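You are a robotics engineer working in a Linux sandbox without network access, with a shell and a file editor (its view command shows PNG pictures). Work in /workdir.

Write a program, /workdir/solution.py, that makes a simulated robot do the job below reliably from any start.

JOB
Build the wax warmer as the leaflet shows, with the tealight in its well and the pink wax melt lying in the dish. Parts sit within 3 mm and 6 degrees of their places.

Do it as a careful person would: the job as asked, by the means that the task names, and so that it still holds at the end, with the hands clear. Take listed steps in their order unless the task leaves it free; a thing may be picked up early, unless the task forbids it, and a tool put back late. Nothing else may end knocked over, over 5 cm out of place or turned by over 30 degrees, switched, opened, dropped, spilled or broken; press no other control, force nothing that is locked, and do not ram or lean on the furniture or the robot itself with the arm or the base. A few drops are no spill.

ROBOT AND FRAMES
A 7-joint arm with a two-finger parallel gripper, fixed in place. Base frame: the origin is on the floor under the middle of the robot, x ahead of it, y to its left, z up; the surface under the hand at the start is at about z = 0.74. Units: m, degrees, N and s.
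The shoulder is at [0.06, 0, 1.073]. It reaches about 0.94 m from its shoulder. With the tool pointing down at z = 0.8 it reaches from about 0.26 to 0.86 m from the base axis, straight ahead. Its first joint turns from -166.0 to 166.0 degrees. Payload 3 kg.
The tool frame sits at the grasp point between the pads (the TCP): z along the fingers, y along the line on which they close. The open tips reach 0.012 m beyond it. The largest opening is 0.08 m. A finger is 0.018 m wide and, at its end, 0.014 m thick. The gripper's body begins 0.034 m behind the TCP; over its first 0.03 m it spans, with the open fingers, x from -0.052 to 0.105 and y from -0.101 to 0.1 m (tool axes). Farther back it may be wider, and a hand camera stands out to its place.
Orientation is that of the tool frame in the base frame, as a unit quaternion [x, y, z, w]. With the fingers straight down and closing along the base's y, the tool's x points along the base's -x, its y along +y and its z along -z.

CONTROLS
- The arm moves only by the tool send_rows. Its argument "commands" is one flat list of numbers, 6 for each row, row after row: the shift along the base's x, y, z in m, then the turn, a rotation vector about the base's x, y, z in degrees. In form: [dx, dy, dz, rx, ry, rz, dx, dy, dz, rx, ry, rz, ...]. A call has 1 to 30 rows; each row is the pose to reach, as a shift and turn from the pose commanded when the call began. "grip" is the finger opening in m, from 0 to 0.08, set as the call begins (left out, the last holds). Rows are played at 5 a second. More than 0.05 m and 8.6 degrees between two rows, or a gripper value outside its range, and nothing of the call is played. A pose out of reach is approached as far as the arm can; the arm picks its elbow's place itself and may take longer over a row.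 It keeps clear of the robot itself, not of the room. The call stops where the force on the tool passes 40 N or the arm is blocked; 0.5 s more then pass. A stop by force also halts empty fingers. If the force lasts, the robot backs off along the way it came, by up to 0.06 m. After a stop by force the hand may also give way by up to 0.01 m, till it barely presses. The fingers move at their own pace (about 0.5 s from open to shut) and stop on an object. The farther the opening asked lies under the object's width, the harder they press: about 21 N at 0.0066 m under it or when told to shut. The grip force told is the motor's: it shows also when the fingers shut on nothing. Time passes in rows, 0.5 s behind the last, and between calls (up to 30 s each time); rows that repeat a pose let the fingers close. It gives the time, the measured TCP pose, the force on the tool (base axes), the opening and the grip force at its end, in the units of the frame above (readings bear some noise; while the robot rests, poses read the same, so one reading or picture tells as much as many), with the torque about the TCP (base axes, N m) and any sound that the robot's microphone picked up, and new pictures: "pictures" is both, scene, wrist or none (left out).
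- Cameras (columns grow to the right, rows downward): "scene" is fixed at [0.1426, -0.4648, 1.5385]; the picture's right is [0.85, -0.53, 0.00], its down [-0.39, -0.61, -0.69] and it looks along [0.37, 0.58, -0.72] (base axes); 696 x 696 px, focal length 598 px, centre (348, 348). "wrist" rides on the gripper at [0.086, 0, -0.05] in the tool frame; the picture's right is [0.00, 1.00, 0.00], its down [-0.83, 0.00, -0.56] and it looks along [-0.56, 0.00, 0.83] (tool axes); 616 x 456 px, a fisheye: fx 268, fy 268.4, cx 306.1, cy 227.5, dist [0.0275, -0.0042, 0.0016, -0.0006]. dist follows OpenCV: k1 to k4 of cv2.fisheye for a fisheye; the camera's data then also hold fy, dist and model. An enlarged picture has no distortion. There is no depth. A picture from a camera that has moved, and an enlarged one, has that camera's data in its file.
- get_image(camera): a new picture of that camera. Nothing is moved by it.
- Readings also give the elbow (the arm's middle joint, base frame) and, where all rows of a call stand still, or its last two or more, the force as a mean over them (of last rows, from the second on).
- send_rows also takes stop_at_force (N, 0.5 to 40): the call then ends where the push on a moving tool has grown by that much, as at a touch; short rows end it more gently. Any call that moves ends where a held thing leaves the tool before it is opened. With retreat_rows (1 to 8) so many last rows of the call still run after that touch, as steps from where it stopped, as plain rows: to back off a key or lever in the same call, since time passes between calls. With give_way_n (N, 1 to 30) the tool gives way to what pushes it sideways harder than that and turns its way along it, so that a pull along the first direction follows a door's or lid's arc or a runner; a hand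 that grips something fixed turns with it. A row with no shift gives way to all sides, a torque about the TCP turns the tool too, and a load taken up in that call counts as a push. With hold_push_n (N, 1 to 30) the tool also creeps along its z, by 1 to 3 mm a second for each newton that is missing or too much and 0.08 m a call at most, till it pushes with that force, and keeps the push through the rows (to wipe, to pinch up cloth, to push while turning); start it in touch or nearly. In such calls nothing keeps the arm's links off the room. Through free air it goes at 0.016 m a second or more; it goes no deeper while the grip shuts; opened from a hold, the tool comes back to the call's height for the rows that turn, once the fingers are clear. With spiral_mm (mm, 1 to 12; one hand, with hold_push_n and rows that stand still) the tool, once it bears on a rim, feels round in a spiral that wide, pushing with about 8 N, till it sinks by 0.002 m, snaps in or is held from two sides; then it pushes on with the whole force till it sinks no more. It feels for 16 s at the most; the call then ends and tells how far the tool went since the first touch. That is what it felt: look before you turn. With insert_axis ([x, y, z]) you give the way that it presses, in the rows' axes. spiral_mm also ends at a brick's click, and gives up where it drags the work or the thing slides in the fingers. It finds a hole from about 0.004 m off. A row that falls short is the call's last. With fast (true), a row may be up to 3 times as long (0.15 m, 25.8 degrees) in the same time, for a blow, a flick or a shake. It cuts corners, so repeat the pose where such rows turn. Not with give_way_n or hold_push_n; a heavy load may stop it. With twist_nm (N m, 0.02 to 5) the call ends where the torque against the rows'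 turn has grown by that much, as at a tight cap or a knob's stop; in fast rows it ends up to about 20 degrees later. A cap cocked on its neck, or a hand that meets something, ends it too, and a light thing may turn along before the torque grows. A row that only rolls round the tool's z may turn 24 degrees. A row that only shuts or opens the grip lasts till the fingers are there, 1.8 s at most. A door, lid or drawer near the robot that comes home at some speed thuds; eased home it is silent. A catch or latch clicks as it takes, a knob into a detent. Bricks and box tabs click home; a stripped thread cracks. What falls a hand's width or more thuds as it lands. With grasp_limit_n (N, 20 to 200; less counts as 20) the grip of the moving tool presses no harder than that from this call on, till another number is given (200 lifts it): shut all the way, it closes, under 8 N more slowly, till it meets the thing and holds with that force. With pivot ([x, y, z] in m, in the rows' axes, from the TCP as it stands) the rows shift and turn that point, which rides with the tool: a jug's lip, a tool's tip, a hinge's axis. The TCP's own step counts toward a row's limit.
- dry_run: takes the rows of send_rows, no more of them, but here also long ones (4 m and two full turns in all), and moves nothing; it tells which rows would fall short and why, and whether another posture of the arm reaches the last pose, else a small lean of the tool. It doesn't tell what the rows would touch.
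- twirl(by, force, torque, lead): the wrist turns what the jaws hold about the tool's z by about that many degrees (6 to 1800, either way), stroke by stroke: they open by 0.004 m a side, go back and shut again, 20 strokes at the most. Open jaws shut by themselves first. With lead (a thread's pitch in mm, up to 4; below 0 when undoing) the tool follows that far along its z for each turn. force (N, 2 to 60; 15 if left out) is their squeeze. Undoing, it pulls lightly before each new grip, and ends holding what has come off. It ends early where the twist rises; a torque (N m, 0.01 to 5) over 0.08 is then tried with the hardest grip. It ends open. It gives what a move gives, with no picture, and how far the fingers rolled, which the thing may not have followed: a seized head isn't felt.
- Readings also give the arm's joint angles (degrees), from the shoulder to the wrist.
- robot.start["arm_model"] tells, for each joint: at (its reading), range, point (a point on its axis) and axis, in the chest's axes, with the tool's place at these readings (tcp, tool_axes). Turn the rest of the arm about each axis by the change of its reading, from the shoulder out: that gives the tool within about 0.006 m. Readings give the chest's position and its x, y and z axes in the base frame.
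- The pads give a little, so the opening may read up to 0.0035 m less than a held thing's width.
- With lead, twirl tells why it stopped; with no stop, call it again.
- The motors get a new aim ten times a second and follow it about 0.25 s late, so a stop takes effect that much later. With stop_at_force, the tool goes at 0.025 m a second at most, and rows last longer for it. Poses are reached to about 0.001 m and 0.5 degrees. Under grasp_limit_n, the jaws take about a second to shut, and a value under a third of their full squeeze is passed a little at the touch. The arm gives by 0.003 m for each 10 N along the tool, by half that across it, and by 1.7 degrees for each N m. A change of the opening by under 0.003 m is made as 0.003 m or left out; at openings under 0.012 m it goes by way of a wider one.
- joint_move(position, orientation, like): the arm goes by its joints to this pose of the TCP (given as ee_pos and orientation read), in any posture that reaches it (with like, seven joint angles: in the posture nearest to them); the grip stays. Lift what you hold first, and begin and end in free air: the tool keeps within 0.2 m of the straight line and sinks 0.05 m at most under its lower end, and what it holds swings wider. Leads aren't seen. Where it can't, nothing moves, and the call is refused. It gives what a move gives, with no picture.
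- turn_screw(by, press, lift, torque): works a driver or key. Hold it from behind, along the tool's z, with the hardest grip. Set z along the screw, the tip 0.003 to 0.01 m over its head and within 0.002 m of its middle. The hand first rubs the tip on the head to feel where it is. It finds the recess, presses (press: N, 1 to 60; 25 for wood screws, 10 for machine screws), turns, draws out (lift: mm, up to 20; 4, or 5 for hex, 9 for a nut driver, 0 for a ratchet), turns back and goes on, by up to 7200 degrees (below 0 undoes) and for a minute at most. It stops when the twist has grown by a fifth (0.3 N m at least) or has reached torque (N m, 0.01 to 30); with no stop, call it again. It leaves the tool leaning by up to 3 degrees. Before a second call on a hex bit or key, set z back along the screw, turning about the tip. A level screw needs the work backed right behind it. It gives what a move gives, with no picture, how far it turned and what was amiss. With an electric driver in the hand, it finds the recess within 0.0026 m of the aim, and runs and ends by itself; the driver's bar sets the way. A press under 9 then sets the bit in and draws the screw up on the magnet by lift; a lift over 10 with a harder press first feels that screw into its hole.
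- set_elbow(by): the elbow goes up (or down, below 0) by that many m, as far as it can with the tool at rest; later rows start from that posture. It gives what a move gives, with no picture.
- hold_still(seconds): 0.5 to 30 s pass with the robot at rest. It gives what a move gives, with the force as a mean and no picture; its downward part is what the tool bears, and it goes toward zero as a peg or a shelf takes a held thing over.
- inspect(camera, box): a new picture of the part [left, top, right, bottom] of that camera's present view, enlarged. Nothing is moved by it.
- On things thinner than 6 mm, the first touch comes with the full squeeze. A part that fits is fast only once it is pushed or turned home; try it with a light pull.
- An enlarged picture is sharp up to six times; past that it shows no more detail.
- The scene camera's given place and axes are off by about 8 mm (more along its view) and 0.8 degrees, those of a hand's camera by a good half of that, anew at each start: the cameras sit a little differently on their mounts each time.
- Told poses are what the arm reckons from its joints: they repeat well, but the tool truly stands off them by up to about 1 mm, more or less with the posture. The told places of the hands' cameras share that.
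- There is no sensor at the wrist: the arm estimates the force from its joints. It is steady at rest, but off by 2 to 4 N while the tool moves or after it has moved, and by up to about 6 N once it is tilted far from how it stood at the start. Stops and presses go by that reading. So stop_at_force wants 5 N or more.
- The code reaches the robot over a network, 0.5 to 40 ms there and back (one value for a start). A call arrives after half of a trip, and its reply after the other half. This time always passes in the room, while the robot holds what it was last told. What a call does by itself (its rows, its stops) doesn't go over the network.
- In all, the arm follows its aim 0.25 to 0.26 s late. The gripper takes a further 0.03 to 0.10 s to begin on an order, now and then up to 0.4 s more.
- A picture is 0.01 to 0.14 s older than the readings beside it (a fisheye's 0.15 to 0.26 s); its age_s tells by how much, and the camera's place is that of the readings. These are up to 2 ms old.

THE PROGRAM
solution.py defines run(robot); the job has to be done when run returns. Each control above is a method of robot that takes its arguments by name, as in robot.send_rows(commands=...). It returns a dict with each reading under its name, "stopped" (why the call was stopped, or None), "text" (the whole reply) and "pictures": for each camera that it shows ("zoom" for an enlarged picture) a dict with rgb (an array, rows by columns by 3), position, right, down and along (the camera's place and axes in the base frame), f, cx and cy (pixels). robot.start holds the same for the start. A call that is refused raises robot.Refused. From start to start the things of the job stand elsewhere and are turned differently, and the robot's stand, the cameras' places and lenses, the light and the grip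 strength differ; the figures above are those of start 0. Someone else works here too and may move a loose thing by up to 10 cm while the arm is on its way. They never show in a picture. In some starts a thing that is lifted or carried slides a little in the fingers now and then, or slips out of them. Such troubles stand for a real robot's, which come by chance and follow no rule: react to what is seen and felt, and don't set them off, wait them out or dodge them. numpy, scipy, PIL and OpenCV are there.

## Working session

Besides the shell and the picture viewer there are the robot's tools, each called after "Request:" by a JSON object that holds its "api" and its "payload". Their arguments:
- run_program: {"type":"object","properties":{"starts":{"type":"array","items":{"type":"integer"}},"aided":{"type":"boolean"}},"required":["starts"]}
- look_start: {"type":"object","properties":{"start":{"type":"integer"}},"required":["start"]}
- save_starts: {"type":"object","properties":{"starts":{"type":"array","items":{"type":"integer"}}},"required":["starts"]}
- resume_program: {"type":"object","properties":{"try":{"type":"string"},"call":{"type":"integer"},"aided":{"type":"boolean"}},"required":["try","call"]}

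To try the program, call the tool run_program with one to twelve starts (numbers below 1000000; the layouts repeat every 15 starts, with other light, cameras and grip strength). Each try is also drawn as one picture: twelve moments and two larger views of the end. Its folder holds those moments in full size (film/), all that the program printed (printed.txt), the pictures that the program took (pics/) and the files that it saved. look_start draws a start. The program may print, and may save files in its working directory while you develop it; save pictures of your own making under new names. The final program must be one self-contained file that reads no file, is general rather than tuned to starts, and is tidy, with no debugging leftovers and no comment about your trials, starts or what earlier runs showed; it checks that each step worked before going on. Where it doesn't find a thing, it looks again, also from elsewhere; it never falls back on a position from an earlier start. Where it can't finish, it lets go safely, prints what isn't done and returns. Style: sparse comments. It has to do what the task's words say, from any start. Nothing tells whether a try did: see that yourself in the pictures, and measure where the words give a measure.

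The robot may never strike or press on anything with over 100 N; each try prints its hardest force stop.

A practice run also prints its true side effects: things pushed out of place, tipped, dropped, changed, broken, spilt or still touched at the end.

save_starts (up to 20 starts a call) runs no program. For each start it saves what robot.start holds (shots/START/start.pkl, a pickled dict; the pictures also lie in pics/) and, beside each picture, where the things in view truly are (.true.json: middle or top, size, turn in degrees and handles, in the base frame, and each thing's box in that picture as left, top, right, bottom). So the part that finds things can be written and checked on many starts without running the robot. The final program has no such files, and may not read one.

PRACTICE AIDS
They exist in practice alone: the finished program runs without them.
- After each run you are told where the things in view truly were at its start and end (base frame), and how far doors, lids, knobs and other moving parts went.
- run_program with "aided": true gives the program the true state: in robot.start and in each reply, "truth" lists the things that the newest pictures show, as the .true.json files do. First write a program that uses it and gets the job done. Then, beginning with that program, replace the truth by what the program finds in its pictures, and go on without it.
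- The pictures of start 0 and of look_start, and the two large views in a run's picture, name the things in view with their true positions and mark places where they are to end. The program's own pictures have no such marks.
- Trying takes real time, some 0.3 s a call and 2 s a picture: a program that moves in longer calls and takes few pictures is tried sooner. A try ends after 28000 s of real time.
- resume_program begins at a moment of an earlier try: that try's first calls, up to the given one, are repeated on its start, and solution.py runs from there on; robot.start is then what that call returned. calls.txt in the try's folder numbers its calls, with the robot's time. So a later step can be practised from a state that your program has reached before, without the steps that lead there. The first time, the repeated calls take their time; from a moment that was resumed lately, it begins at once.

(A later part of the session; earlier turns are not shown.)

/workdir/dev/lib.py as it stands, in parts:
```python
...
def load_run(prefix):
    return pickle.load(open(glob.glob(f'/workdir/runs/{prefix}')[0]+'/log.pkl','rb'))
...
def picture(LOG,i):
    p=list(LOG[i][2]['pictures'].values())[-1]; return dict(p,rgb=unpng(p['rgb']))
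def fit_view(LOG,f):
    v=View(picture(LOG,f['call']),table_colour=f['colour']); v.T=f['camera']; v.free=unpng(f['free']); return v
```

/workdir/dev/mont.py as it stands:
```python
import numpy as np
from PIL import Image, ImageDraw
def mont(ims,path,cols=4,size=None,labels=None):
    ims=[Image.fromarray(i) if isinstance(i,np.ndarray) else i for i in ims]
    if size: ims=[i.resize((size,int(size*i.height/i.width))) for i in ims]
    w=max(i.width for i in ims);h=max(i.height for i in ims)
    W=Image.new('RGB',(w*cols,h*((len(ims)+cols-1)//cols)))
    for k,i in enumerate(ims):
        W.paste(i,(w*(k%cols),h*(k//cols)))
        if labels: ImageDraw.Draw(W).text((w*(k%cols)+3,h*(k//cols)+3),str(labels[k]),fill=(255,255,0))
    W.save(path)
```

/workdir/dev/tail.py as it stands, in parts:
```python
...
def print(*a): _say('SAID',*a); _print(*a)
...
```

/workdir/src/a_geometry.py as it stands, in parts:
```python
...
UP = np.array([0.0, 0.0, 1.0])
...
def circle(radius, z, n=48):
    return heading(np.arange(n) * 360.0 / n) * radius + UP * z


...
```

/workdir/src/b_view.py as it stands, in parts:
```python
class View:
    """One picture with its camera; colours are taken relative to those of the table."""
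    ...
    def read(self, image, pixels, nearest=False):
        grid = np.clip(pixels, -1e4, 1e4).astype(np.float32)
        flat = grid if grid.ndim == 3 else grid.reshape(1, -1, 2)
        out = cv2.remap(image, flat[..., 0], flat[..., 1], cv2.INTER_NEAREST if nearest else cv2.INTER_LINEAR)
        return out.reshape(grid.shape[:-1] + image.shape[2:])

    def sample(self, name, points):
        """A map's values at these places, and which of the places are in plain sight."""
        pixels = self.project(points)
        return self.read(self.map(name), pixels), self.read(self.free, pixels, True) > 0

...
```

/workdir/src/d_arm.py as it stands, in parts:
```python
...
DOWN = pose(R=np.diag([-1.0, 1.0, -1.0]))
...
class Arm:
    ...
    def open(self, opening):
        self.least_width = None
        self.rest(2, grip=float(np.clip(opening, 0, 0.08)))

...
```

```bash
cd /workdir; cat src/a_geometry.py src/b_view.py
```

```text
"""Builds the wax warmer: tealight, three posts, ring, dish, wax melt, in the leaflet's order."""
import copy
import itertools
from collections import namedtuple
from contextlib import suppress

import cv2
import numpy as np
from numpy.linalg import inv, norm
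from scipy.optimize import least_squares, minimize
from scipy.spatial.transform import Rotation

# Lengths are in m, angles in degrees. A part's frame sits in the middle of its underside, z up.
TABLE = 0.74
FOOT_R, FOOT_H, WELL_R, WELL_DEPTH = 0.065, 0.022, 0.0196, 0.006
HOLE_CIRCLE, HOLE_R, HOLE_DEPTH = 0.046, 0.0061, 0.015
POST_R, POST_SHOULDER, POST_H = 0.006, 0.077, 0.085
RING_R, RING_BORE, RING_H, RING_HOLE_R = 0.057, 0.0317, 0.006, 0.0044
REST_L, REST_H, RAIL_W, RAIL_OFFSET = 0.12, 0.012, 0.01, 0.03
TEALIGHT_R, TEALIGHT_H, WAX_R = 0.019, 0.016, 0.0182
MELT_R, MELT_H = 0.017, 0.017
DISH_R, DISH_BORE, DISH_H, DISH_SEAT, DISH_FLOOR, DISH_FLARE = 0.0417, 0.0379, 0.0285, 0.009, 0.0115, 15.0
HOLDER_SIZE, HOLDER_PITCH, HOLDER_DEPTH = (0.14, 0.045, 0.022), 0.045, 0.016
LEAFLET_W, LEAFLET_L, LEAFLET_LEAN, LEAFLET_DEPTH = 0.42, 0.305, 60.0, 0.2
FINGER_TIP = 0.012
UP = np.array([0.0, 0.0, 1.0])

# Outer shapes as (radius, height) pairs.
PROFILES = {
    'foot': [(FOOT_R, 0), (FOOT_R, FOOT_H)],
    'tealight': [(TEALIGHT_R, 0), (TEALIGHT_R, TEALIGHT_H)],
    'post': [(POST_R, 0), (POST_R, POST_SHOULDER), (0.004, 0.082), (0.0023, POST_H)],
    'ring': [(RING_R, 0), (RING_R, RING_H)],
    'dish': [(0.031, 0), (0.0358, 0.007), (DISH_R, DISH_H - 0.001), (DISH_R - 0.0006, DISH_H)],
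    'melt': [(MELT_R, 0), (MELT_R, MELT_H)],
}


def ramp(x, low, high):
    return np.clip((x - low) / (high - low), 0, 1)


def unit(v):
    return v / np.maximum(norm(v, axis=-1, keepdims=True), 1e-12)


def wrap(angle, period=360.0):
    return (angle + period / 2) % period - period / 2


def heading(angle):
    a = np.radians(angle)
    return np.stack([np.cos(a), np.sin(a), np.zeros_like(a)], -1)


def azimuth(v):
    return np.degrees(np.arctan2(v[..., 1], v[..., 0]))


def pose(p=(0, 0, 0), R=np.eye(3)):
    T = np.eye(4)
    T[:3, :3], T[:3, 3] = R, p
    return T


def shift(x=0.0, y=0.0, z=0.0):
    return pose((x, y, z))


def turn(axis, angle):
    return pose(R=Rotation.from_euler(axis, angle, degrees=True).as_matrix())


def nudge(x):
    return pose(x[:3], Rotation.from_rotvec(x[3:6], degrees=True).as_matrix())


def upright(p, yaw=0.0):
    return pose(p) @ turn('z', yaw)


def pointing(axis):
    return pose(R=rotation_between(UP, axis).as_matrix())


def at_height(T, z):
    return shift(z=z - T[2, 3]) @ T


def apply(T, points):
    return np.asarray(points) @ T[:3, :3].T + T[:3, 3]


def place_of(T):
    return T[..., :3, 3]


def yaw_of(T):
    return float(azimuth(T[:3, 0]))


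def lean_of(T):
    return float(np.degrees(np.arccos(np.clip(T[2, 2], -1, 1))))


def gap(A, B):
    return float(norm(place_of(A) - place_of(B)))


def rotation_between(a, b):
    axis = np.cross(a, b)
    return Rotation.from_rotvec(unit(axis) * np.arctan2(norm(axis), a @ b))


def circle(radius, z, n=48):
    return heading(np.arange(n) * 360.0 / n) * radius + UP * z


def solid(profile, n=48):
    return np.vstack([circle(r, z, n) for r, z in profile])


def box(xs, ys, zs, step=1.0):
    """Points on the faces of a box."""
    axes = [np.linspace(a, b, int(np.ceil(abs(b - a) / step)) + 1) for a, b in (xs, ys, zs)]
    points = np.stack(np.meshgrid(*axes), -1).reshape(-1, 3)
    return points[np.any((points == points.min(0)) | (points == points.max(0)), axis=1)]


def kind(name):
    return name.rstrip('123')


def body_of(name, T):
    if name in ('holder', 'rest'):
        x, y, z = HOLDER_SIZE if name == 'holder' else (REST_L, 2 * RAIL_OFFSET + RAIL_W, REST_H)
        return apply(T, box((-x / 2, x / 2), (-y / 2, y / 2), (0, z)))
    return apply(T, solid(PROFILES[kind(name)], 24))


def half_height(name):
    return body_of(name, np.eye(4))[:, 2].max() / 2


def middle_of(name, T):
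    return apply(T, UP * half_height(name))


def top_of(name, T):
    return float(body_of(name, T)[:, 2].max())


def hole_places(z):
    return heading(np.arange(3) * 120.0) * HOLE_CIRCLE + UP * z


def slot_places():
    return np.array([[i * HOLDER_PITCH, 0, HOLDER_SIZE[2] - HOLDER_DEPTH] for i in (-1, 0, 1)])


def finger_blocks(opening, step=1.0):
    inner = opening / 2
    return [box((-x, x), (side * (inner + y0), side * (inner + y1)), zs, step) for side in (-1, 1)
            for x, y0, y1, zs in ((0.009, 0, 0.014, (-0.008, FINGER_TIP)),
                                  (0.010, 0.005, 0.021, (-0.018, -0.006)),
                                  (0.0105, 0.003, 0.027, (-0.04, -0.018)))]


def leaflet_points(u, s):
    """Places on the printed face, in the frame at the middle of its lower edge (y points back)."""
    u, s = np.broadcast_arrays(np.asarray(u, float), np.asarray(s, float))
    lean = np.radians(LEAFLET_LEAN)
    return np.stack([u, s * np.cos(lean), s * np.sin(lean)], -1)


class View:
    """One picture with its camera; colours are taken relative to those of the table."""

    def __init__(self, picture, table_colour=None):
        u, _, vt = np.linalg.svd(np.array([picture['right'], picture['down'], picture['along']], float).T)
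        self.T = self.told = pose(picture['position'], u @ vt)
        self.focal = np.array([picture['f'], picture.get('fy', picture['f'])], float)
        self.centre = np.array([picture['cx'], picture['cy']], float) - 0.5
        self.dist = picture.get('dist')
        rgb = cv2.GaussianBlur(np.asarray(picture['rgb'], np.float32), (0, 0), 0.9) + 8
        self.size = np.array(rgb.shape[1::-1])
        self.free = np.ones(rgb.shape[:2], np.uint8)
        if self.dist is not None:
            self._hide_lens_border(rgb)
        log = np.log(rgb)
        light, red, blue = log.mean(2), log[..., 0] - log[..., 1], log[..., 2] - log[..., 1]
        plain = (light > 4.2) & (abs(red - 0.04) < 0.12) & (abs(blue + 0.08) < 0.13)
        if plain.sum() < 100:
            plain = light > 0
        if table_colour is None:
            table_colour = np.median(red[plain]), np.median(blue[plain])
        self.table_colour = table_colour
        level = np.percentile(light[plain], 60)
        self.light, self.red, self.blue = light - level, red - table_colour[0], blue - table_colour[1]
        self.rgb = (rgb / np.exp(level + np.array([table_colour[0], 0, table_colour[1]]))).astype(np.float32)
        self.maps = {}

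    def _hide_lens_border(self, rgb):
        rows, cols = np.indices(rgb.shape[:2])
        radius = np.hypot(cols - self.centre[0], rows - self.centre[1])
        lit = rgb.max(2) > 40
        if lit.any():
            self.free[radius > np.percentile(radius[lit], 99.8) - 5] = 0

    @property
    def eye(self):
        return place_of(self.T)

    def map(self, name):
        if name not in self.maps:
            self.maps[name] = np.asarray(MAPS[name](self), np.float32)
        return self.maps[name]

    def project(self, points, T=None):
        T = self.T if T is None else T
        d = (np.asarray(points) - T[:3, 3]) @ T[:3, :3]
        if self.dist is None:
            return d[..., :2] / np.maximum(d[..., 2:], 1e-3) * self.focal + self.centre
        r = np.hypot(d[..., 0], d[..., 1]) + 1e-12
        t = np.arctan2(r, d[..., 2])
        bent = t * np.polyval([*self.dist[::-1], 1.0], np.minimum(t * t, 2.5))
        return d[..., :2] * (bent / r)[..., None] * self.focal + self.centre

    def ray(self, pixel):
        m = (np.asarray(pixel, float) - self.centre) / self.focal
        if self.dist is None:
            return self.T[:3, :3] @ unit(np.r_[m, 1.0])
        t = bent = norm(m)
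        for _ in range(6):
            t = bent / np.polyval([*self.dist[::-1], 1.0], t * t)
        return self.T[:3, :3] @ np.r_[unit(m) * np.sin(t), np.cos(t)]

    def pixel_size(self, point):
        return float(norm(point - self.eye) / self.focal[0])

    def read(self, image, pixels, nearest=False):
        grid = np.clip(pixels, -1e4, 1e4).astype(np.float32)
        flat = grid if grid.ndim == 3 else grid.reshape(1, -1, 2)
        out = cv2.remap(image, flat[..., 0], flat[..., 1], cv2.INTER_NEAREST if nearest else cv2.INTER_LINEAR)
        return out.reshape(grid.shape[:-1] + image.shape[2:])

    def sample(self, name, points):
        """A map's values at these places, and which of the places are in plain sight."""
        pixels = self.project(points)
        return self.read(self.map(name), pixels), self.read(self.free, pixels, True) > 0

    def without(self, bodies, margin=0.001):
        """The same view with what these convex bodies cover left out."""
        other = copy.copy(self)
        other.free = self.free.copy()
        for body in bodies:
            body = body[unit(body - self.eye) @ self.T[:3, 2] > 0.1]
            if len(body) > 2:
                hull = cv2.convexHull(np.clip(self.project(body), -8000, 8000).round().astype(np.int32))
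                cv2.fillConvexPoly(other.free, hull, 0)
                width = int(2 * margin / self.pixel_size(body.mean(0))) + 1
                cv2.polylines(other.free, [hull], True, 0, min(width, 200))
        return other

    def without_hand(self, tool, opening, margin):
        palm = [box((0.0, 0.032), (y, y + 0.02), (-0.05, -0.036)) for y in np.arange(-0.104, 0.1, 0.02)]
        return self.without([apply(tool, b) for b in finger_blocks(opening, 0.01) + palm], margin)


MAPS = {
    'light': lambda v: v.light,
    'yellowness': lambda v: -v.blue,
    'colour': lambda v: v.rgb,
    'shade': lambda v: np.log(v.rgb) * 0.6,
    'cream edge': lambda v: -2.5 * v.blue,
    'dim': lambda v: -v.rgb.mean(2),
    'low red': lambda v: -v.rgb[..., 0],
    'teal edge': lambda v: v.rgb[..., 1:].mean(2) - v.rgb[..., 0],
    'pink edge': lambda v: v.rgb[..., 0] - v.rgb[..., 1],
    'gold edge': lambda v: v.rgb[..., 0] - v.rgb[..., 2],
    'teal': lambda v: ramp(-v.red, 0.2, 0.4),
    'pink': lambda v: ramp(v.red, 0.15, 0.3) * ramp(v.blue, 0.03, 0.11),
    'wood': lambda v: ramp(-v.blue, 0.12, 0.26) * ramp(v.red, 0.03, 0.12) * ramp(-v.blue - v.red, -0.03, 0.05),
    'brass': lambda v: ramp(-v.blue, 0.36, 0.55) * ramp(-v.blue - v.red, 0.15, 0.3),
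    'plain': lambda v: 1 - ramp(np.hypot(v.red, v.blue), 0.1, 0.2),
    'black': lambda v: ramp(-v.light, 0.65, 0.9) * (1 - ramp(np.hypot(v.red, v.blue), 0.2, 0.35)),
}


# An edge is (points, tangents, outward directions, map): the map is high on the inner side.

def subset(edge, chosen):
    return tuple(part[chosen] for part in edge[:3]) + edge[3:]


def rim(radius, z, name, n=60, centre=(0, 0, 0), inward=False, keep=None):
    out = circle(1.0, 0, n)
    edge = out * radius + UP * z + centre, np.cross(UP, out), -out if inward else out, name
    return edge if keep is None else subset(edge, keep(edge[0], edge[2]))


def wall_hidden(eye):
    return lambda points, out: np.sum((eye - points) * out, 1) < 0


def wall_seen(eye):
    return lambda points, out: np.sum((eye - points) * out, 1) > 0


def outline(body, eye, name, spacing=0.002):
    """The contour of a convex body as seen from the eye."""
    ahead = unit(body.mean(0) - eye)
    side = unit(np.cross(ahead, np.eye(3)[np.argmin(abs(ahead))]))
    rays = body - eye
    flat = rays @ np.c_[side, np.cross(ahead, side)] / np.maximum(rays @ ahead, 1e-3)[:, None]
    corners = body[cv2.convexHull((flat * 1000).astype(np.float32), returnPoints=False).ravel()]
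    steps = np.roll(corners, -1, 0) - corners
    ends = np.cumsum(norm(steps, axis=1))
    along = np.arange(spacing / 2, ends[-1], spacing)
    i = np.searchsorted(ends, along)
    tangents = unit(steps[i])
    points = corners[i] + steps[i] - tangents * (ends[i] - along)[:, None]
    out = unit(np.cross(tangents, points - eye))
    return points, tangents, out * np.sign(np.sum(out * (points - body.mean(0)), 1))[:, None], name


def foot_edges(eye, well=True, filled=()):
    edges = [rim(FOOT_R, FOOT_H, 'dim', 120, keep=wall_hidden(eye))] + [rim(WELL_R, FOOT_H, 'colour', 48)] * well
    for i, hole in enumerate(hole_places(FOOT_H)):
        if i in filled:
            points, *rest = outline(solid([(POST_R, 0), (POST_R, POST_SHOULDER - HOLE_DEPTH)]) + hole, eye, 'gold edge', 0.0025)
            edges.append(subset((points, *rest), points[:, 2] < FOOT_H + POST_SHOULDER - HOLE_DEPTH - 0.001))
        else:
            edges.append(rim(HOLE_R, 0, 'dim', 24, hole))
    return edges


def ring_edges(eye, holes=True, bore=True):
    edges = [outline(solid(PROFILES['ring'], 120), eye, 'low red', 0.003)]
    if bore:
        edges += [rim(RING_BORE, RING_H, 'low red', inward=True, keep=wall_hidden(eye)),
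                  rim(RING_BORE, 0, 'low red', inward=True, keep=wall_seen(eye))]
    return edges + [rim(RING_HOLE_R, 0, 'shade', 20, c) for c in hole_places(RING_H)] * holes


def post_edges(eye, buried=0.0):
    edge = outline(solid([(POST_R, buried)] + PROFILES['post'][1:]), eye, 'gold edge', 0.001)
    z = edge[0][:, 2]
    base = z < buried + 1e-5
    return [subset(edge, chosen) for chosen in (~base & (z < POST_SHOULDER), base, z > POST_SHOULDER + 0.0047)]


def tealight_edges(eye, sunk=False):
    return [rim(WAX_R, TEALIGHT_H, 'cream edge', 72), rim(TEALIGHT_R, 0, 'shade', 60, keep=wall_seen(eye))][:2 - sunk]


def dish_edges(eye):
    return [outline(solid(PROFILES['dish'][1:], 96), eye, 'teal edge'), rim(DISH_BORE, DISH_H, 'light', inward=True)]


def melt_edges(eye):
    mean_radius = MELT_R - 0.0007
    return [rim(mean_radius, MELT_H, 'pink edge', 90), rim(mean_radius, 0, 'pink edge', 90, keep=wall_seen(eye))]


def holder_edges(eye):
    x, y, z = HOLDER_SIZE
    return [outline(box((-x / 2, x / 2), (-y / 2, y / 2), (0, z)), eye, 'gold edge', 0.003)]


def trace(view, edges, T, reach):
    """Looks across each edge for its image: model points, pixels, pixel normals, whether found, which edge."""
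    pixel = view.pixel_size(place_of(T))
    step = max(0.5, 0.00012 / pixel)
    half = 3 + max(5, round(reach / pixel / step))
    offsets = np.arange(-half, half + 1) * step
    out = [(np.zeros((0, 3)), np.zeros((0, 2)), np.zeros((0, 2)), np.zeros(0, bool), np.zeros(0, int))]
    for number, (local, tangents, outward, name) in enumerate(edges):
        pixels = view.project(apply(T, local))
        clear = np.all((pixels > 3) & (pixels < view.size - 4), axis=1)
        if clear.any():
            clear &= view.read(view.free, pixels, True) > 0
        if not clear.any():
            continue
        local, pixels = local[clear], pixels[clear]
        along = unit(view.project(apply(T, local + 1e-4 * tangents[clear])) - pixels)
        across = np.c_[along[:, 1], -along[:, 0]]
        away = view.project(apply(T, local + 1e-4 * outward[clear])) - pixels
        across *= np.where(np.sum(across * away, 1) < 0, -1, 1)[:, None]
        grid = pixels[:, None] + offsets[None, :, None] * across[:, None]
        profile = sum(view.read(view.map(name), grid + 1.3 * k * step * along[:, None]) for k in range(-2, 3)) / 5
        slope = profile[:, :-2] - profile[:, 2:]
        if slope.ndim == 3:
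            slope = norm(slope, axis=2) / np.sqrt(3)
        usable = (view.read(view.free, grid, True) > 0) & np.all((grid > 1) & (grid < view.size - 2), axis=2)
        before, here, after = slope[:, :-2], slope[:, 1:-1], slope[:, 2:]
        peaks = (here >= before) & (here >= after) & usable[:, :-4] & usable[:, 4:]
        merit = np.where(peaks, here, 0) * (1 - 0.5 * (offsets[2:-2] / offsets[-1]) ** 2)
        pick = np.arange(len(local)), merit.argmax(1)
        bend = np.minimum(before[pick] - 2 * here[pick] + after[pick], -1e-9)
        offset = offsets[2:-2][pick[1]] + step / 2 * np.clip((before[pick] - after[pick]) / bend, -1, 1)
        found = peaks[pick] & (here[pick] > 0.009)
        out.append((local, pixels + offset[:, None] * across, across, found, np.full(len(local), number)))
    return tuple(np.concatenate(part) for part in zip(*out))


class Fit:
    """Fits a model's edges to a view. spread: how far the pose may stray along and about the frame's axes."""

    def __init__(self, view, model, guess, spread, reach=0.004, frame=None, tolerance=0.0005):
        frame = guess if frame is None else frame
        inner = inv(frame) @ guess
        spread = np.asarray(spread, float)
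        steps = np.diag([1e-5] * 3 + [1e-2] * 3)
        pixel = view.pixel_size(place_of(guess))
        tolerance = max(tolerance, pixel)
        x = np.zeros(6)
        self.view, self.T, self.quality, self.evenness, self.count = view, guess, 0.0, 0.0, 0
        for width in np.geomspace(max(reach, 2 * tolerance), 2 * tolerance, 6):
            local, pixels, normals, found, edge = trace(view, model(apply(inv(self.T), view.eye)), self.T, width)
            if found.sum() < 12:
                return
            self.points, self.pixels, self.normals = local[found], pixels[found], normals[found]
            noise = 0.0002 * np.sqrt(found.sum() / 25)
            for _ in range(4):
                error = self.misfit(frame @ nudge(x) @ inner) * pixel
                slopes = np.array([(self.misfit(frame @ nudge(x + s) @ inner) * pixel - error) / s.sum()
                                   for s in steps]).T * spread
                weights = 1 / (1 + (error / (width / 3.5)) ** 2) / noise ** 2
                x = x - spread * np.linalg.solve(slopes.T @ (slopes * weights[:, None]) + np.eye(6),
                                                 slopes.T @ (weights * error) + x / spread)
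            self.T = frame @ nudge(x) @ inner
        self.inliers = abs(self.misfit(self.T)) * pixel < tolerance
        self.count = int(self.inliers.sum())
        self.quality = self.count / len(found)
        totals = np.bincount(edge)
        matched = np.bincount(edge[found], self.inliers, len(totals))
        self.evenness = float(np.mean((matched / np.maximum(totals, 1))[totals >= min(5, totals.max())]))

    def misfit(self, T, camera=None):
        return np.sum((self.view.project(apply(T, self.points), camera) - self.pixels) * self.normals, 1)

    def good(self, quality=0.55, count=25):
        return self.quality >= quality and self.count >= count


def best_fit(fit, guess, apart=0.004):
    """Fits from the guess and, unless that matches closely, from places around it."""
    first = fit(guess)
    if first.good(0.93):
        return first
    others = [fit(first.T @ pose(heading(angle) * apart)) for angle in (0, 90, 180, 270)]
    best = max(others, key=lambda f: f.count)
    return best if best.count > first.count + 3 else first



def joint_fit(views, model, guess, middle, tolerance):
    """The whole pose of a round part from several views, with the share of its edges that they confirm."""
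    spread = np.array([0.01, 0.01, 0.01, 15, 15, 15])
    T = guess
    for reach in (0.008, 0.004, 0.002):
        frame = T @ shift(z=middle)
        fits = [Fit(view, model, T, spread * [1, 1, 1, 1, 1, 0.001] * reach / 0.008, reach, frame, tolerance) for view in views]
        if not all(fit.count for fit in fits):
            return 0.0, guess

        def moved(u):
            return frame @ nudge(np.r_[u, 0] * spread) @ shift(z=-middle)

        def errors(u):
            return np.concatenate([u] + [fit.misfit(moved(u))[fit.inliers] / 2 for fit in fits])
        T = moved(least_squares(errors, np.zeros(5), loss='soft_l1').x)
    still = [0.0003] * 3 + [0.2] * 3
    return float(np.mean([Fit(view, model, T, still, 0.001, tolerance=tolerance).evenness for view in views])), T
```

```bash
cd /workdir; cat src/c_search.py
```

```text
class Plan:
    """A view laid out on a level plane, in which shapes are looked for."""

    def __init__(self, view, z, centre, half, cell=0.002):
        self.view, self.cell = view, cell
        steps = np.arange(-half, half + cell / 2, cell)
        self.points = np.stack(np.broadcast_arrays(centre[0] + steps[None], centre[1] + steps[:, None], z), -1)
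        self.pixels = view.project(self.points)
        rays = self.points - view.eye
        distance = norm(rays, axis=2)
        sharp = distance ** 2 / np.maximum(-rays[..., 2], 1e-3) / view.focal[0] < 0.007
        self.free = ((view.read(view.free, self.pixels, True) > 0) & sharp).astype(np.float32)

    def layer(self, name):
        return self.view.read(self.view.map(name), self.pixels)

    def shape(self, size, inside):
        n = int(np.ceil(size / self.cell))
        y, x = np.mgrid[-n:n + 1, -n:n + 1] * self.cell
        kernel = inside(x, y).astype(np.float32)
        return kernel / kernel.sum()

    def band(self, inner, outer, towards=None):
        def inside(x, y):
            sector = True if towards is None else abs(wrap(np.degrees(np.arctan2(y, x)) - towards)) <= 45
            return (np.hypot(x, y) >= inner) & (np.hypot(x, y) <= outer) & sector
        return self.shape(outer, inside)

    def bar(self, yaw, length, width, margin=0.0):
        """A rectangle, or with a margin a frame of that width around it."""
        def inside(x, y):
            c, s, _ = heading(yaw)
            beyond = np.maximum(abs(x * c + y * s) - length / 2, abs(y * c - x * s) - width / 2)
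            return (beyond > 0) & (beyond <= margin) if margin else beyond <= 0
        return self.shape(np.hypot(length, width) / 2 + 1.5 * margin, inside)

    def mean(self, layer, kernel, needed=0.55):
        seen = cv2.filter2D(self.free, -1, kernel, borderType=cv2.BORDER_CONSTANT)
        total = cv2.filter2D(layer * self.free, -1, kernel, borderType=cv2.BORDER_CONSTANT)
        return np.where(seen > needed, total / np.maximum(seen, needed), np.nan)

    def stands_out(self, name, inner, outer):
        layer = self.layer(name)
        return self.mean(layer, inner) - self.mean(layer, outer, 0.3)

    def peaks(self, score, floor, count=3, apart=0.04):
        score = np.nan_to_num(score, nan=-1.0)
        for _ in range(count):
            at = np.unravel_index(score.argmax(), score.shape)
            if score[at] < floor:
                return
            near = norm(self.points - self.points[at], axis=2) < apart
            middle = self.points[near & (score > 0.95 * score[at])].mean(0)
            yield float(score[at]), middle, at
            score = np.where(near, -1.0, score)


def melt_score(plan):
    return plan.stands_out('pink', plan.band(0, 0.013), plan.band(0.028, 0.038))


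def dish_score(plan):
    return plan.stands_out('teal', plan.band(0, 0.036), plan.band(0.056, 0.068))


def ring_score(plan):
    black = plan.layer('black')
    return (plan.mean(black, plan.band(0.035, 0.054)) - plan.mean(black, plan.band(0, 0.024), 0.2)
            - plan.mean(black, plan.band(0.064, 0.076), 0.3))


def tealight_score(plan):
    waxy = plan.layer('light') + 2 * np.clip(plan.layer('yellowness'), -0.03, 0.1)
    inside = plan.band(0, 0.016)
    top = plan.mean(waxy, inside, 0.8)
    sides = np.sort([np.nan_to_num(top - plan.mean(waxy, plan.band(0.02, 0.026, a), 0.4))
                     for a in range(0, 360, 60)], axis=0)
    even = 1 - ramp(np.sqrt(np.maximum(plan.mean(waxy ** 2, inside, 0.8) - top ** 2, 0)), 0.06, 0.16)
    tint = plan.stands_out('yellowness', inside, plan.band(0.021, 0.03))
    lighter = plan.stands_out('light', inside, plan.band(0.07, 0.085))
    return (np.tanh(sides[:3].mean(0) / 0.2) * even * ramp(tint, 0.005, 0.035) * ramp(lighter, -0.1, 0.03)
            * plan.mean(plan.layer('plain'), inside)
            * (1 - ramp(plan.mean(plan.layer('black'), plan.band(0.03, 0.05), 0.2), 0.3, 0.55)))


def foot_score(plan):
    light = plan.layer('light')
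    top = plan.band(0.024, 0.058)
    level = plan.mean(light, top)
    sides = np.sort([np.nan_to_num(plan.mean(light, plan.band(0.074, 0.088, a), 0.3) - level, nan=0.1)
                     for a in range(0, 360, 60)], axis=0)
    return (np.tanh(sides[1:4].mean(0) / 0.2) * (1 - ramp(sides[3], 0.55, 0.8))
            * ramp(plan.mean(plan.layer('plain'), top), 0.4, 0.8)
            * (1 - ramp(plan.mean(plan.layer('black'), plan.band(0, 0.075)), 0.15, 0.3))
            * ramp(plan.mean(plan.layer('plain'), plan.band(0.074, 0.088), 0.3), 0.3, 0.7))


# Score, height of the plane above the part's underside, least score.
SEARCHES = {
    'melt': (melt_score, MELT_H / 2, 0.45),
    'dish': (dish_score, 0.018, 0.45),
    'ring': (ring_score, RING_H / 2, 0.45),
    'tealight': (tealight_score, TEALIGHT_H, 0.3),
    'foot': (foot_score, FOOT_H * 0.7, 0.35),
}


def search(view, name, centre, radius, z=TABLE):
    """Places where a part may stand, the likeliest first, as (score, pose)."""
    if name == 'holder':
        return search_holder(view, centre, radius)
    if kind(name) == 'post':
        return search_post(view, centre, radius)
    scorer, height, floor = SEARCHES[name]
    plan = Plan(view, z + height, centre, radius + 0.09, 0.002 if radius < 0.3 or name == 'tealight' else 0.003)
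    score = np.where(norm(plan.points[..., :2] - centre[:2], axis=2) <= radius, scorer(plan), np.nan)
    return [(s, upright([p[0], p[1], z])) for s, p, _ in plan.peaks(score, floor)]


def search_holder(view, centre, radius):
    length, width, height = HOLDER_SIZE
    plan = Plan(view, TABLE + 0.6 * height, centre, radius + 0.09, 0.003 if radius < 0.3 else 0.004)
    yaws = np.arange(0, 180, 7.5)
    scores = np.nan_to_num([plan.stands_out('wood', plan.bar(a, length, width), plan.bar(
        a, length + 0.016, width + 0.016, 0.014)) for a in yaws], nan=-1.0)
    return [(s, upright([p[0], p[1], TABLE], yaws[scores[:, at[0], at[1]].argmax()]))
            for s, p, at in plan.peaks(scores.max(0), 0.55, apart=0.1)]


def search_post(view, centre, radius):
    """Patches of brass that may be a post, each as a pose that lies on the table."""
    brass = cv2.morphologyEx(((view.map('brass') > 0.4) * view.free).astype(np.uint8), cv2.MORPH_CLOSE, np.ones((3, 3)))
    _, _, stats, middles = cv2.connectedComponentsWithStats(brass)
    found = []
    for area, pixel in zip(stats[1:, cv2.CC_STAT_AREA], middles[1:]):
        ray = view.ray(pixel)
        if area > 12 and ray[2] < -0.2:
            p = view.eye + ray * (TABLE + POST_R - view.eye[2]) / ray[2]
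            share = area * view.pixel_size(p) ** 2 / (2 * POST_R * POST_H)
            if 0.12 < share < 5 and norm((p - centre)[:2]) < radius:
                found.append((min(share, 1.0), pose(p) @ turn('y', 90) @ shift(z=-POST_H / 2)))
    return sorted(found, key=lambda f: -f[0])[:3]


def post_directions(views, middle):
    """The two poses, end for end, of a post whose axis runs through brass in all the views."""
    def score(x):
        axis = heading(x[3]) * np.cos(np.radians(x[4])) + UP * np.sin(np.radians(x[4]))
        line = middle + x[:3] / 1000 + np.linspace(-0.054, 0.054, 37)[:, None] * axis
        weights = np.where(abs(np.linspace(-0.054, 0.054, 37)) < POST_H / 2, 1.0, -0.7)
        total = 0.0
        for view, soft in zip(views, softened):
            pixels = view.project(line)
            total += weights @ np.where(view.read(view.free, pixels, True) > 0, view.read(soft, pixels) - 0.3, 0)
        return total, axis
    softened = [cv2.GaussianBlur(view.map('brass'), (0, 0), 0.003 / view.pixel_size(middle)) for view in views]
    start = max((np.array([0, 0, 0, a, e]) for a in range(0, 360, 8) for e in (0, 15, 30, 50, 70, 88)), key=lambda x: score(x)[0])
    simplex = np.vstack([start, start + np.diag([5.0] * 5)])
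    best = minimize(lambda x: -score(x)[0], start, method='Nelder-Mead', options={'initial_simplex': simplex}).x
    axis = score(best)[1]
    return [pose(middle + best[:3] / 1000) @ pointing(way * axis) @ shift(z=-POST_H / 2) for way in (1, -1)]


def crossing(views, points):
    """Where the lines of sight from the views through these points meet, and by how much they miss."""
    rays = [unit(p - view.eye) for view, p in zip(views, points)]
    across = [np.eye(3) - np.outer(ray, ray) for ray in rays]
    p = np.linalg.lstsq(sum(across), sum(A @ view.eye for A, view in zip(across, views)), rcond=None)[0]
    return p, max(norm(A @ (p - view.eye)) for A, view in zip(across, views))


def standing_posts(view, points):
    """How much it looks as if a post rose from a hole at each of these places."""
    rays, height = points - view.eye, POST_H - HOLE_DEPTH
    side, ahead = unit(np.cross(rays, UP)), unit(rays * [1, 1, 0])

    def brass(offset):
        value, seen = view.sample('brass', points + offset)
        return np.where(seen, value, 0.3)
    shaft = np.mean([brass(UP * z + side * s) for z in np.linspace(0, height - 0.012, 5) for s in (-0.003, 0.003)], 0)
    beyond = np.mean([brass(-ahead * 0.01), brass(UP * height + ahead * 0.007)], 0)
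    return (0.9 * shaft - 0.45 * beyond).astype(np.float32)


def find_foot_holes(view, foot, posts=False):
    """The foot's pose by its three holes, dark or with posts in them, with how plainly they show."""
    plan = Plan(view, foot[2, 3] + FOOT_H, place_of(foot), 0.11, 0.001)
    dark = -plan.stands_out('light', plan.band(0, 0.005), plan.band(0.008, 0.012))
    dark = np.clip(np.nan_to_num(dark, nan=0.15), 0, 0.9).astype(np.float32)
    if posts:
        dark = np.maximum(dark, standing_posts(view, plan.points))
    middle, reach, best = len(dark) // 2, 48, (0.0, foot)
    for yaw in np.arange(0, 120, 2.0):
        cells = middle + np.round(heading(yaw + np.arange(3) * 120.0) * HOLE_CIRCLE / plan.cell).astype(int)
        each = [dark[y - reach:y + reach + 1, x - reach:x + reach + 1] for x, y, _ in cells]
        score = (np.min(each, 0) + np.mean(each, 0)) / 2
        row, col = np.unravel_index(score.argmax(), score.shape)
        if score[row, col] > best[0]:
            p = plan.points[middle - reach + row, middle - reach + col]
            best = float(score[row, col]), upright(p - UP * FOOT_H, yaw)
    return best


def find_ring_holes(view, ring, yaws):
    """The ring turned about its axis to where the rims of its holes show best."""
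    out = circle(1.0, 0, 24)
    centres = heading(yaws[:, None] + np.arange(3) * 120.0).reshape(len(yaws), 3, 1, 3) * HOLE_CIRCLE + UP * RING_H

    def shade(radius):
        return view.sample('shade', apply(ring, (centres + out * radius).reshape(len(yaws), -1, 3)))
    (inside, seen), (outside, also_seen) = shade(RING_HOLE_R - 0.0009), shade(RING_HOLE_R + 0.0009)
    plain = shade(RING_HOLE_R + 0.0027)[0]
    step = np.minimum(norm(inside - outside, axis=2), 0.25) - np.minimum(norm(outside - plain, axis=2), 0.25)
    return ring @ turn('z', yaws[np.argmax((step * (seen & also_seen)).sum(1))])


def find_rest(view, ring):
    """The pose of the two wooden rails that show around and inside the ring, or None."""
    plan = Plan(view, TABLE + REST_H - 0.003, place_of(ring), 0.09)
    rays = plan.points - view.eye
    level = plan.points + rays * (ring[2, 3] + RING_H / 2 - plan.points[..., 2:]) / rays[..., 2:]
    radius = norm((level - place_of(ring))[..., :2], axis=2)
    wood = ((plan.layer('wood') - 0.3) * plan.free * ((radius < RING_BORE) | (radius > RING_R))).astype(np.float32)
    near = norm((plan.points - place_of(ring))[..., :2], axis=2) < 0.02
    best = 0.04, None
    for yaw in np.arange(0, 180, 3.0):
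        c, s, _ = heading(yaw)
        rails = plan.shape(0.072, lambda x, y: (abs(x * c + y * s) < REST_L / 2)
                           & (abs(abs(y * c - x * s) - RAIL_OFFSET) < RAIL_W / 2))
        score = cv2.filter2D(wood, -1, rails) * near
        if score.max() > best[0]:
            best = score.max(), upright(np.r_[plan.points.reshape(-1, 3)[score.argmax(), :2], TABLE], yaw)
    return best[1]


LEAFLET_PINK = leaflet_points([-0.014, 0.052, -0.05, 0.153], [0.127, 0.106, 0.097, 0.066])
LEAFLET_TEAL = leaflet_points([-0.116, -0.152, 0.031, 0.073, 0.133, 0.173, 0.153, 0.153],
                              [0.127, 0.091, 0.109, 0.107, 0.066, 0.066, 0.046, 0.086])


def find_leaflet(view):
    """The leaflet's pose by the pink and teal spots of its print, with a score."""
    soft = {name: cv2.GaussianBlur(view.map(name) * view.free, (0, 0), 1.2) for name in ('pink', 'teal')}

    def score(x):
        T = upright([x[0], x[1], TABLE], x[2])
        if (view.eye - place_of(T)) @ T[:3, 1] > 0.2:
            return 0.0
        return sum(view.read(soft[name], view.project(apply(T, spots))).mean()
                   for name, spots in (('pink', LEAFLET_PINK), ('teal', LEAFLET_TEAL))) / 2
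    _, _, stats, blobs = cv2.connectedComponentsWithStats((soft['pink'] > 0.4).astype(np.uint8))
    trials = []
    for blob in blobs[1:][np.argsort(-stats[1:, cv2.CC_STAT_AREA])[:8]]:
        ray = view.ray(blob)
        for spot in LEAFLET_PINK if ray[2] < -0.05 else []:
            at = view.eye + ray * (TABLE + spot[2] - view.eye[2]) / ray[2]
            for yaw in azimuth(at) - 90 + np.arange(-75, 76, 3.0):
                trials.append(np.r_[(at - apply(turn('z', yaw), spot))[:2], yaw])
    if not trials:
        return 0.0, None
    start = max(trials, key=score)
    simplex = np.vstack([start, start + np.diag([0.004, 0.004, 2.0])])
    best = minimize(lambda x: -score(x), start, method='Nelder-Mead', options={'initial_simplex': simplex})
    return -best.fun, upright([best.x[0], best.x[1], TABLE], best.x[2])


def leaflet_face(leaflet):
    u, s = np.meshgrid(np.linspace(-LEAFLET_W / 2, LEAFLET_W / 2, 9), [0.005, LEAFLET_L / 2, LEAFLET_L])
    face = apply(leaflet, leaflet_points(u, s))
    return [face[:, i:i + 2].reshape(-1, 3) for i in range(8)]


def scan(view, model, guess, frame, ranges, count=3):
    """The poses on a grid of shifts and turns in the frame that best suit the model's edges."""
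    grid = np.stack(np.meshgrid(*ranges), -1).reshape(-1, 6)
    moves = np.tile(np.eye(4), (len(grid), 1, 1))
    moves[:, :3, 3], moves[:, :3, :3] = grid[:, :3], Rotation.from_rotvec(grid[:, 3:], degrees=True).as_matrix()
    poses = frame @ moves @ inv(frame) @ guess
    score = np.zeros(len(poses))
    for points, _, out, name in model(apply(inv(guess), view.eye)):
        if view.map(name).ndim == 2 and len(points):
            every = slice(None, None, 1 + len(points) // 70)
            (inner, seen), (outer, also_seen) = (
                view.sample(name, (points + d * out)[every] @ poses[:, :3, :3].swapaxes(1, 2) + poses[:, None, :3, 3])
                for d in (-0.0015, 0.0015))
            score += (np.tanh((inner - outer) / 0.15) * (seen & also_seen)).mean(1)
    return poses[np.argsort(-score)[:count]]
```

```bash
cd /workdir; grep -h MOVED runs/018_start27/trace.txt | head -3; python3 - <<'E'
exec(open('dev/lib.py').read())
ims=[];lab=[]
for r in('018_start24','018_start25','018_start27','018_start26'):
    L,F=load_run(r)
    d=[i for i,(n,k,c) in enumerate(L) if c.get('stopped')=='dropped on purpose'][-1]
    p=[i for i,(n,k,c) in enumerate(L) if i>d and n=='get_image'][:2]
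    print(r,d,p,L[d][2]['ee_pos'])
    for i in p: ims.append(picture(L,i)['rgb']); lab.append('%s c%d'%(r,i))
mont(ims,'a.png',4,400,lab)
E
```

```text
018_start24 30 [34, 36] [0.3697, 0.5477, 0.8713]
018_start25 29 [33, 35] [0.4045, 0.5685, 0.9236]
018_start27 29 [33, 35] [0.3845, 0.6507, 0.8731]
018_start26 189 [193, 195] [0.4227, 0.4589, 0.8669]
```

View /workdir/a.png

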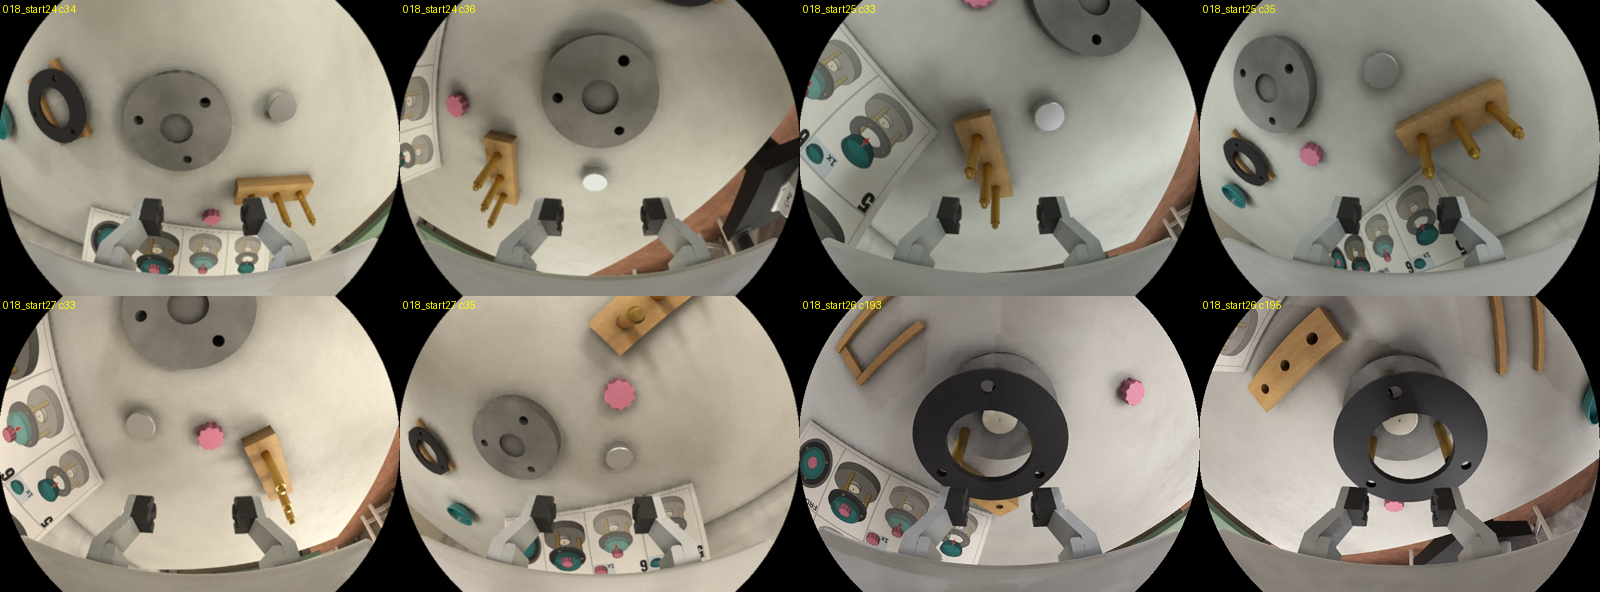

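```bash
cd /workdir; for r in runs/0{09,10,11,14,16,17,18}*; do grep -H -B3 -A1 "left the" $r/trace.txt | cut -c1-260 | sed 's/^runs.//; s/.trace.txt//' ; done | head -60
```

```text
009_start1-  #57 t78 rows4 {'grip': 0.0} [393.9 516.7 809.7] F [0.5 1.3 1.5] w12.1 
009_start1-  #58 t80 rows8  [394.  517.  834.2] F [ 1.3  2.3 -0.4] w12.1 
009_start1-place post1
009_start1:  #59 t81 rows17  [394.2 517.1 897.3] F [0.5 0.3 0.2] w0.0 stopped in row 3: the held thing left the tool
009_start1-TROUBLE it slipped out of the fingers
014_start1-  #167 t226 rows4 {'grip': 0.0} [769.8 317.7 766.7] F [0.  0.4 0.7] w4.3 
014_start1-  #168 t228 rows8  [769.3 318.1 791.4] F [ 0.7  1.  -1.4] w4.3 
014_start1-line_up dish
014_start1:  #169 t231 rows19  [589.  509.5 886. ] F [-1.   0.  -0.1] w0.0 stopped in row 14: the held thing left the tool
014_start1-TROUBLE Dropped it slipped out of the fingers
014_start18-  #77 t109 rows4 {'grip': 0.0} [503.5 388.9 807.7] F [-0.7  0.6 -0.9] w11.5 
014_start18-  #78 t111 rows8  [502.7 389.  832.2] F [ 0.5 -1.3 -1.5] w12.0 
014_start18-line_up post2
014_start18:  #79 t112 rows15  [503.9 386.2 901.5] F [-0.7 -0.7 -1.1] w0.0 stopped in row 4: the held thing left the tool
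014_start18-TROUBLE Dropped it slipped out of the fingers
016_start22-  #68 t103 rows4 {'grip': 0.0} [671.2 106.1 756.1] F [0.  1.2 2.1] w10.9 
016_start22-  #69 t105 rows8  [671.  106.1 781.1] F [-0.5  1.2 -0.1] w10.9 
016_start22-put_down
016_start22:  #70 t111 rows27  [493.2 132.9 840.4] F [0.4 3.8 2.6] w0.0 stopped in row 27: the held thing left the tool
016_start22-TROUBLE Dropped it slipped out of the fingers
016_start23-  #147 t237 rows3  [ 647.4 -233.5  777.7] F [0.2 0.5 0.5] w43.8 
016_start23-  #148 t238 rows5 {'stop_at_force': 7.0} [ 647.5 -234.5  756.9] F [0.1 0.4 1.8] w43.8 
016_start23-  #149 t240 rows4 {'grip': 0.0} [ 647.7 -234.6  757.2] F [0.5 0.2 1.2] w25.0 
016_start23:  #150 t242 rows8  [ 647.6 -234.   781.8] F [-0.9  0.7 -0.6] w0.0 stopped in row 7: the held thing left the tool
016_start23-TROUBLE Dropped it slipped out of the fingers
```

```bash
cd /workdir; cat > /tmp/t1.py <<'E'
exec(open('dev/lib.py').read())
def things(c):
    t=c.get('truth'); return [] if not t else (t['things'] if isinstance(t,dict) else t)
for r in sorted(glob.glob('runs/01[0468]_*')):
    try: L,F=load_run(r[5:])
    except Exception: continue
    col=[f['colour'] for f in F if f['colour'] is not None][0]
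    f=[f for f in F if f['name']=='tealight'][0]; v=fit_view(L,f); M=inv(v.told)@v.T
    out={0:[],180:[]}
    for i,(n,k,c) in enumerate(L[:60]):
        if n!='get_image' or k['camera']!='wrist' or c['grip_width']<.045: continue
        for t in things(c):
            if t['name']=='tealight' and t['centre'][2]<.75:
                v=View(picture(L,i),col); v.T=v.told@M; p=np.array(t['centre'])+UP*.008
                if norm(p-v.eye)>.3: continue
                y,s=v.sample('yellowness',np.vstack([circle(r,0,12) for r in(.005,.009,.012)])+p)
                o,_=v.sample('yellowness',circle(.035,-.016,24)+p)
                l,_=v.sample('light',circle(.009,0,12)+p)
                out[180 if t['tilt']>90 else 0].append('%.0f/%.0f'%(np.median(y)*1e3,(np.median(y)-np.median(o))*1e3))
    print(r[5:],' '.join(out[0][:5]),'| DOWN',' '.join(out[180][:8]))
E
python3 /tmp/t1.py
```

```text
Traceback (most recent call last):
  File "/tmp/t1.py", line 11, in <module>
    if n!='get_image' or k['camera']!='wrist' or c['grip_width']<.045: continue
                                                 ~^^^^^^^^^^^^^^
KeyError: 'grip_width'
```

```bash
cd /workdir; sed -i "s/ or c\['grip_width'\]<.045//" /tmp/t1.py; python3 /tmp/t1.py
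```

```text
010_start10 80/58 | DOWN 
010_start11  | DOWN 
010_start12 0/0 | DOWN 
010_start13 80/55 0/0 81/59 69/50 | DOWN 
010_start14 77/59 75/53 0/0 | DOWN 
010_start6 63/49 63/52 63/56 | DOWN 
010_start8 59/51 0/0 54/56 | DOWN 
010_start9 0/0 47/48 38/43 38/41 | DOWN 
014_start1 0/0 44/49 | DOWN 
014_start14 76/55 75/54 0/0 | DOWN 
014_start15 0/0 -56/-45 | DOWN 
014_start16 0/0 42/43 | DOWN 
014_start17 57/63 52/54 | DOWN 
014_start18  | DOWN 
014_start19 61/55 63/50 65/56 0/0 | DOWN 
014_start20 62/58 62/57 60/55 56/51 | DOWN 
016_start18  | DOWN 
016_start21 61/54 60/55 60/56 | DOWN 
016_start22 0/0 54/52 45/49 45/50 | DOWN 
016_start23 66/57 0/0 | DOWN 
018_start24 57/54 42/40 27/27 30/31 | DOWN -12/-14 -68/-66
018_start25  | DOWN -51/-63 -11/-28
018_start26 71/57 72/56 | DOWN 
018_start27 0/0 | DOWN 
```

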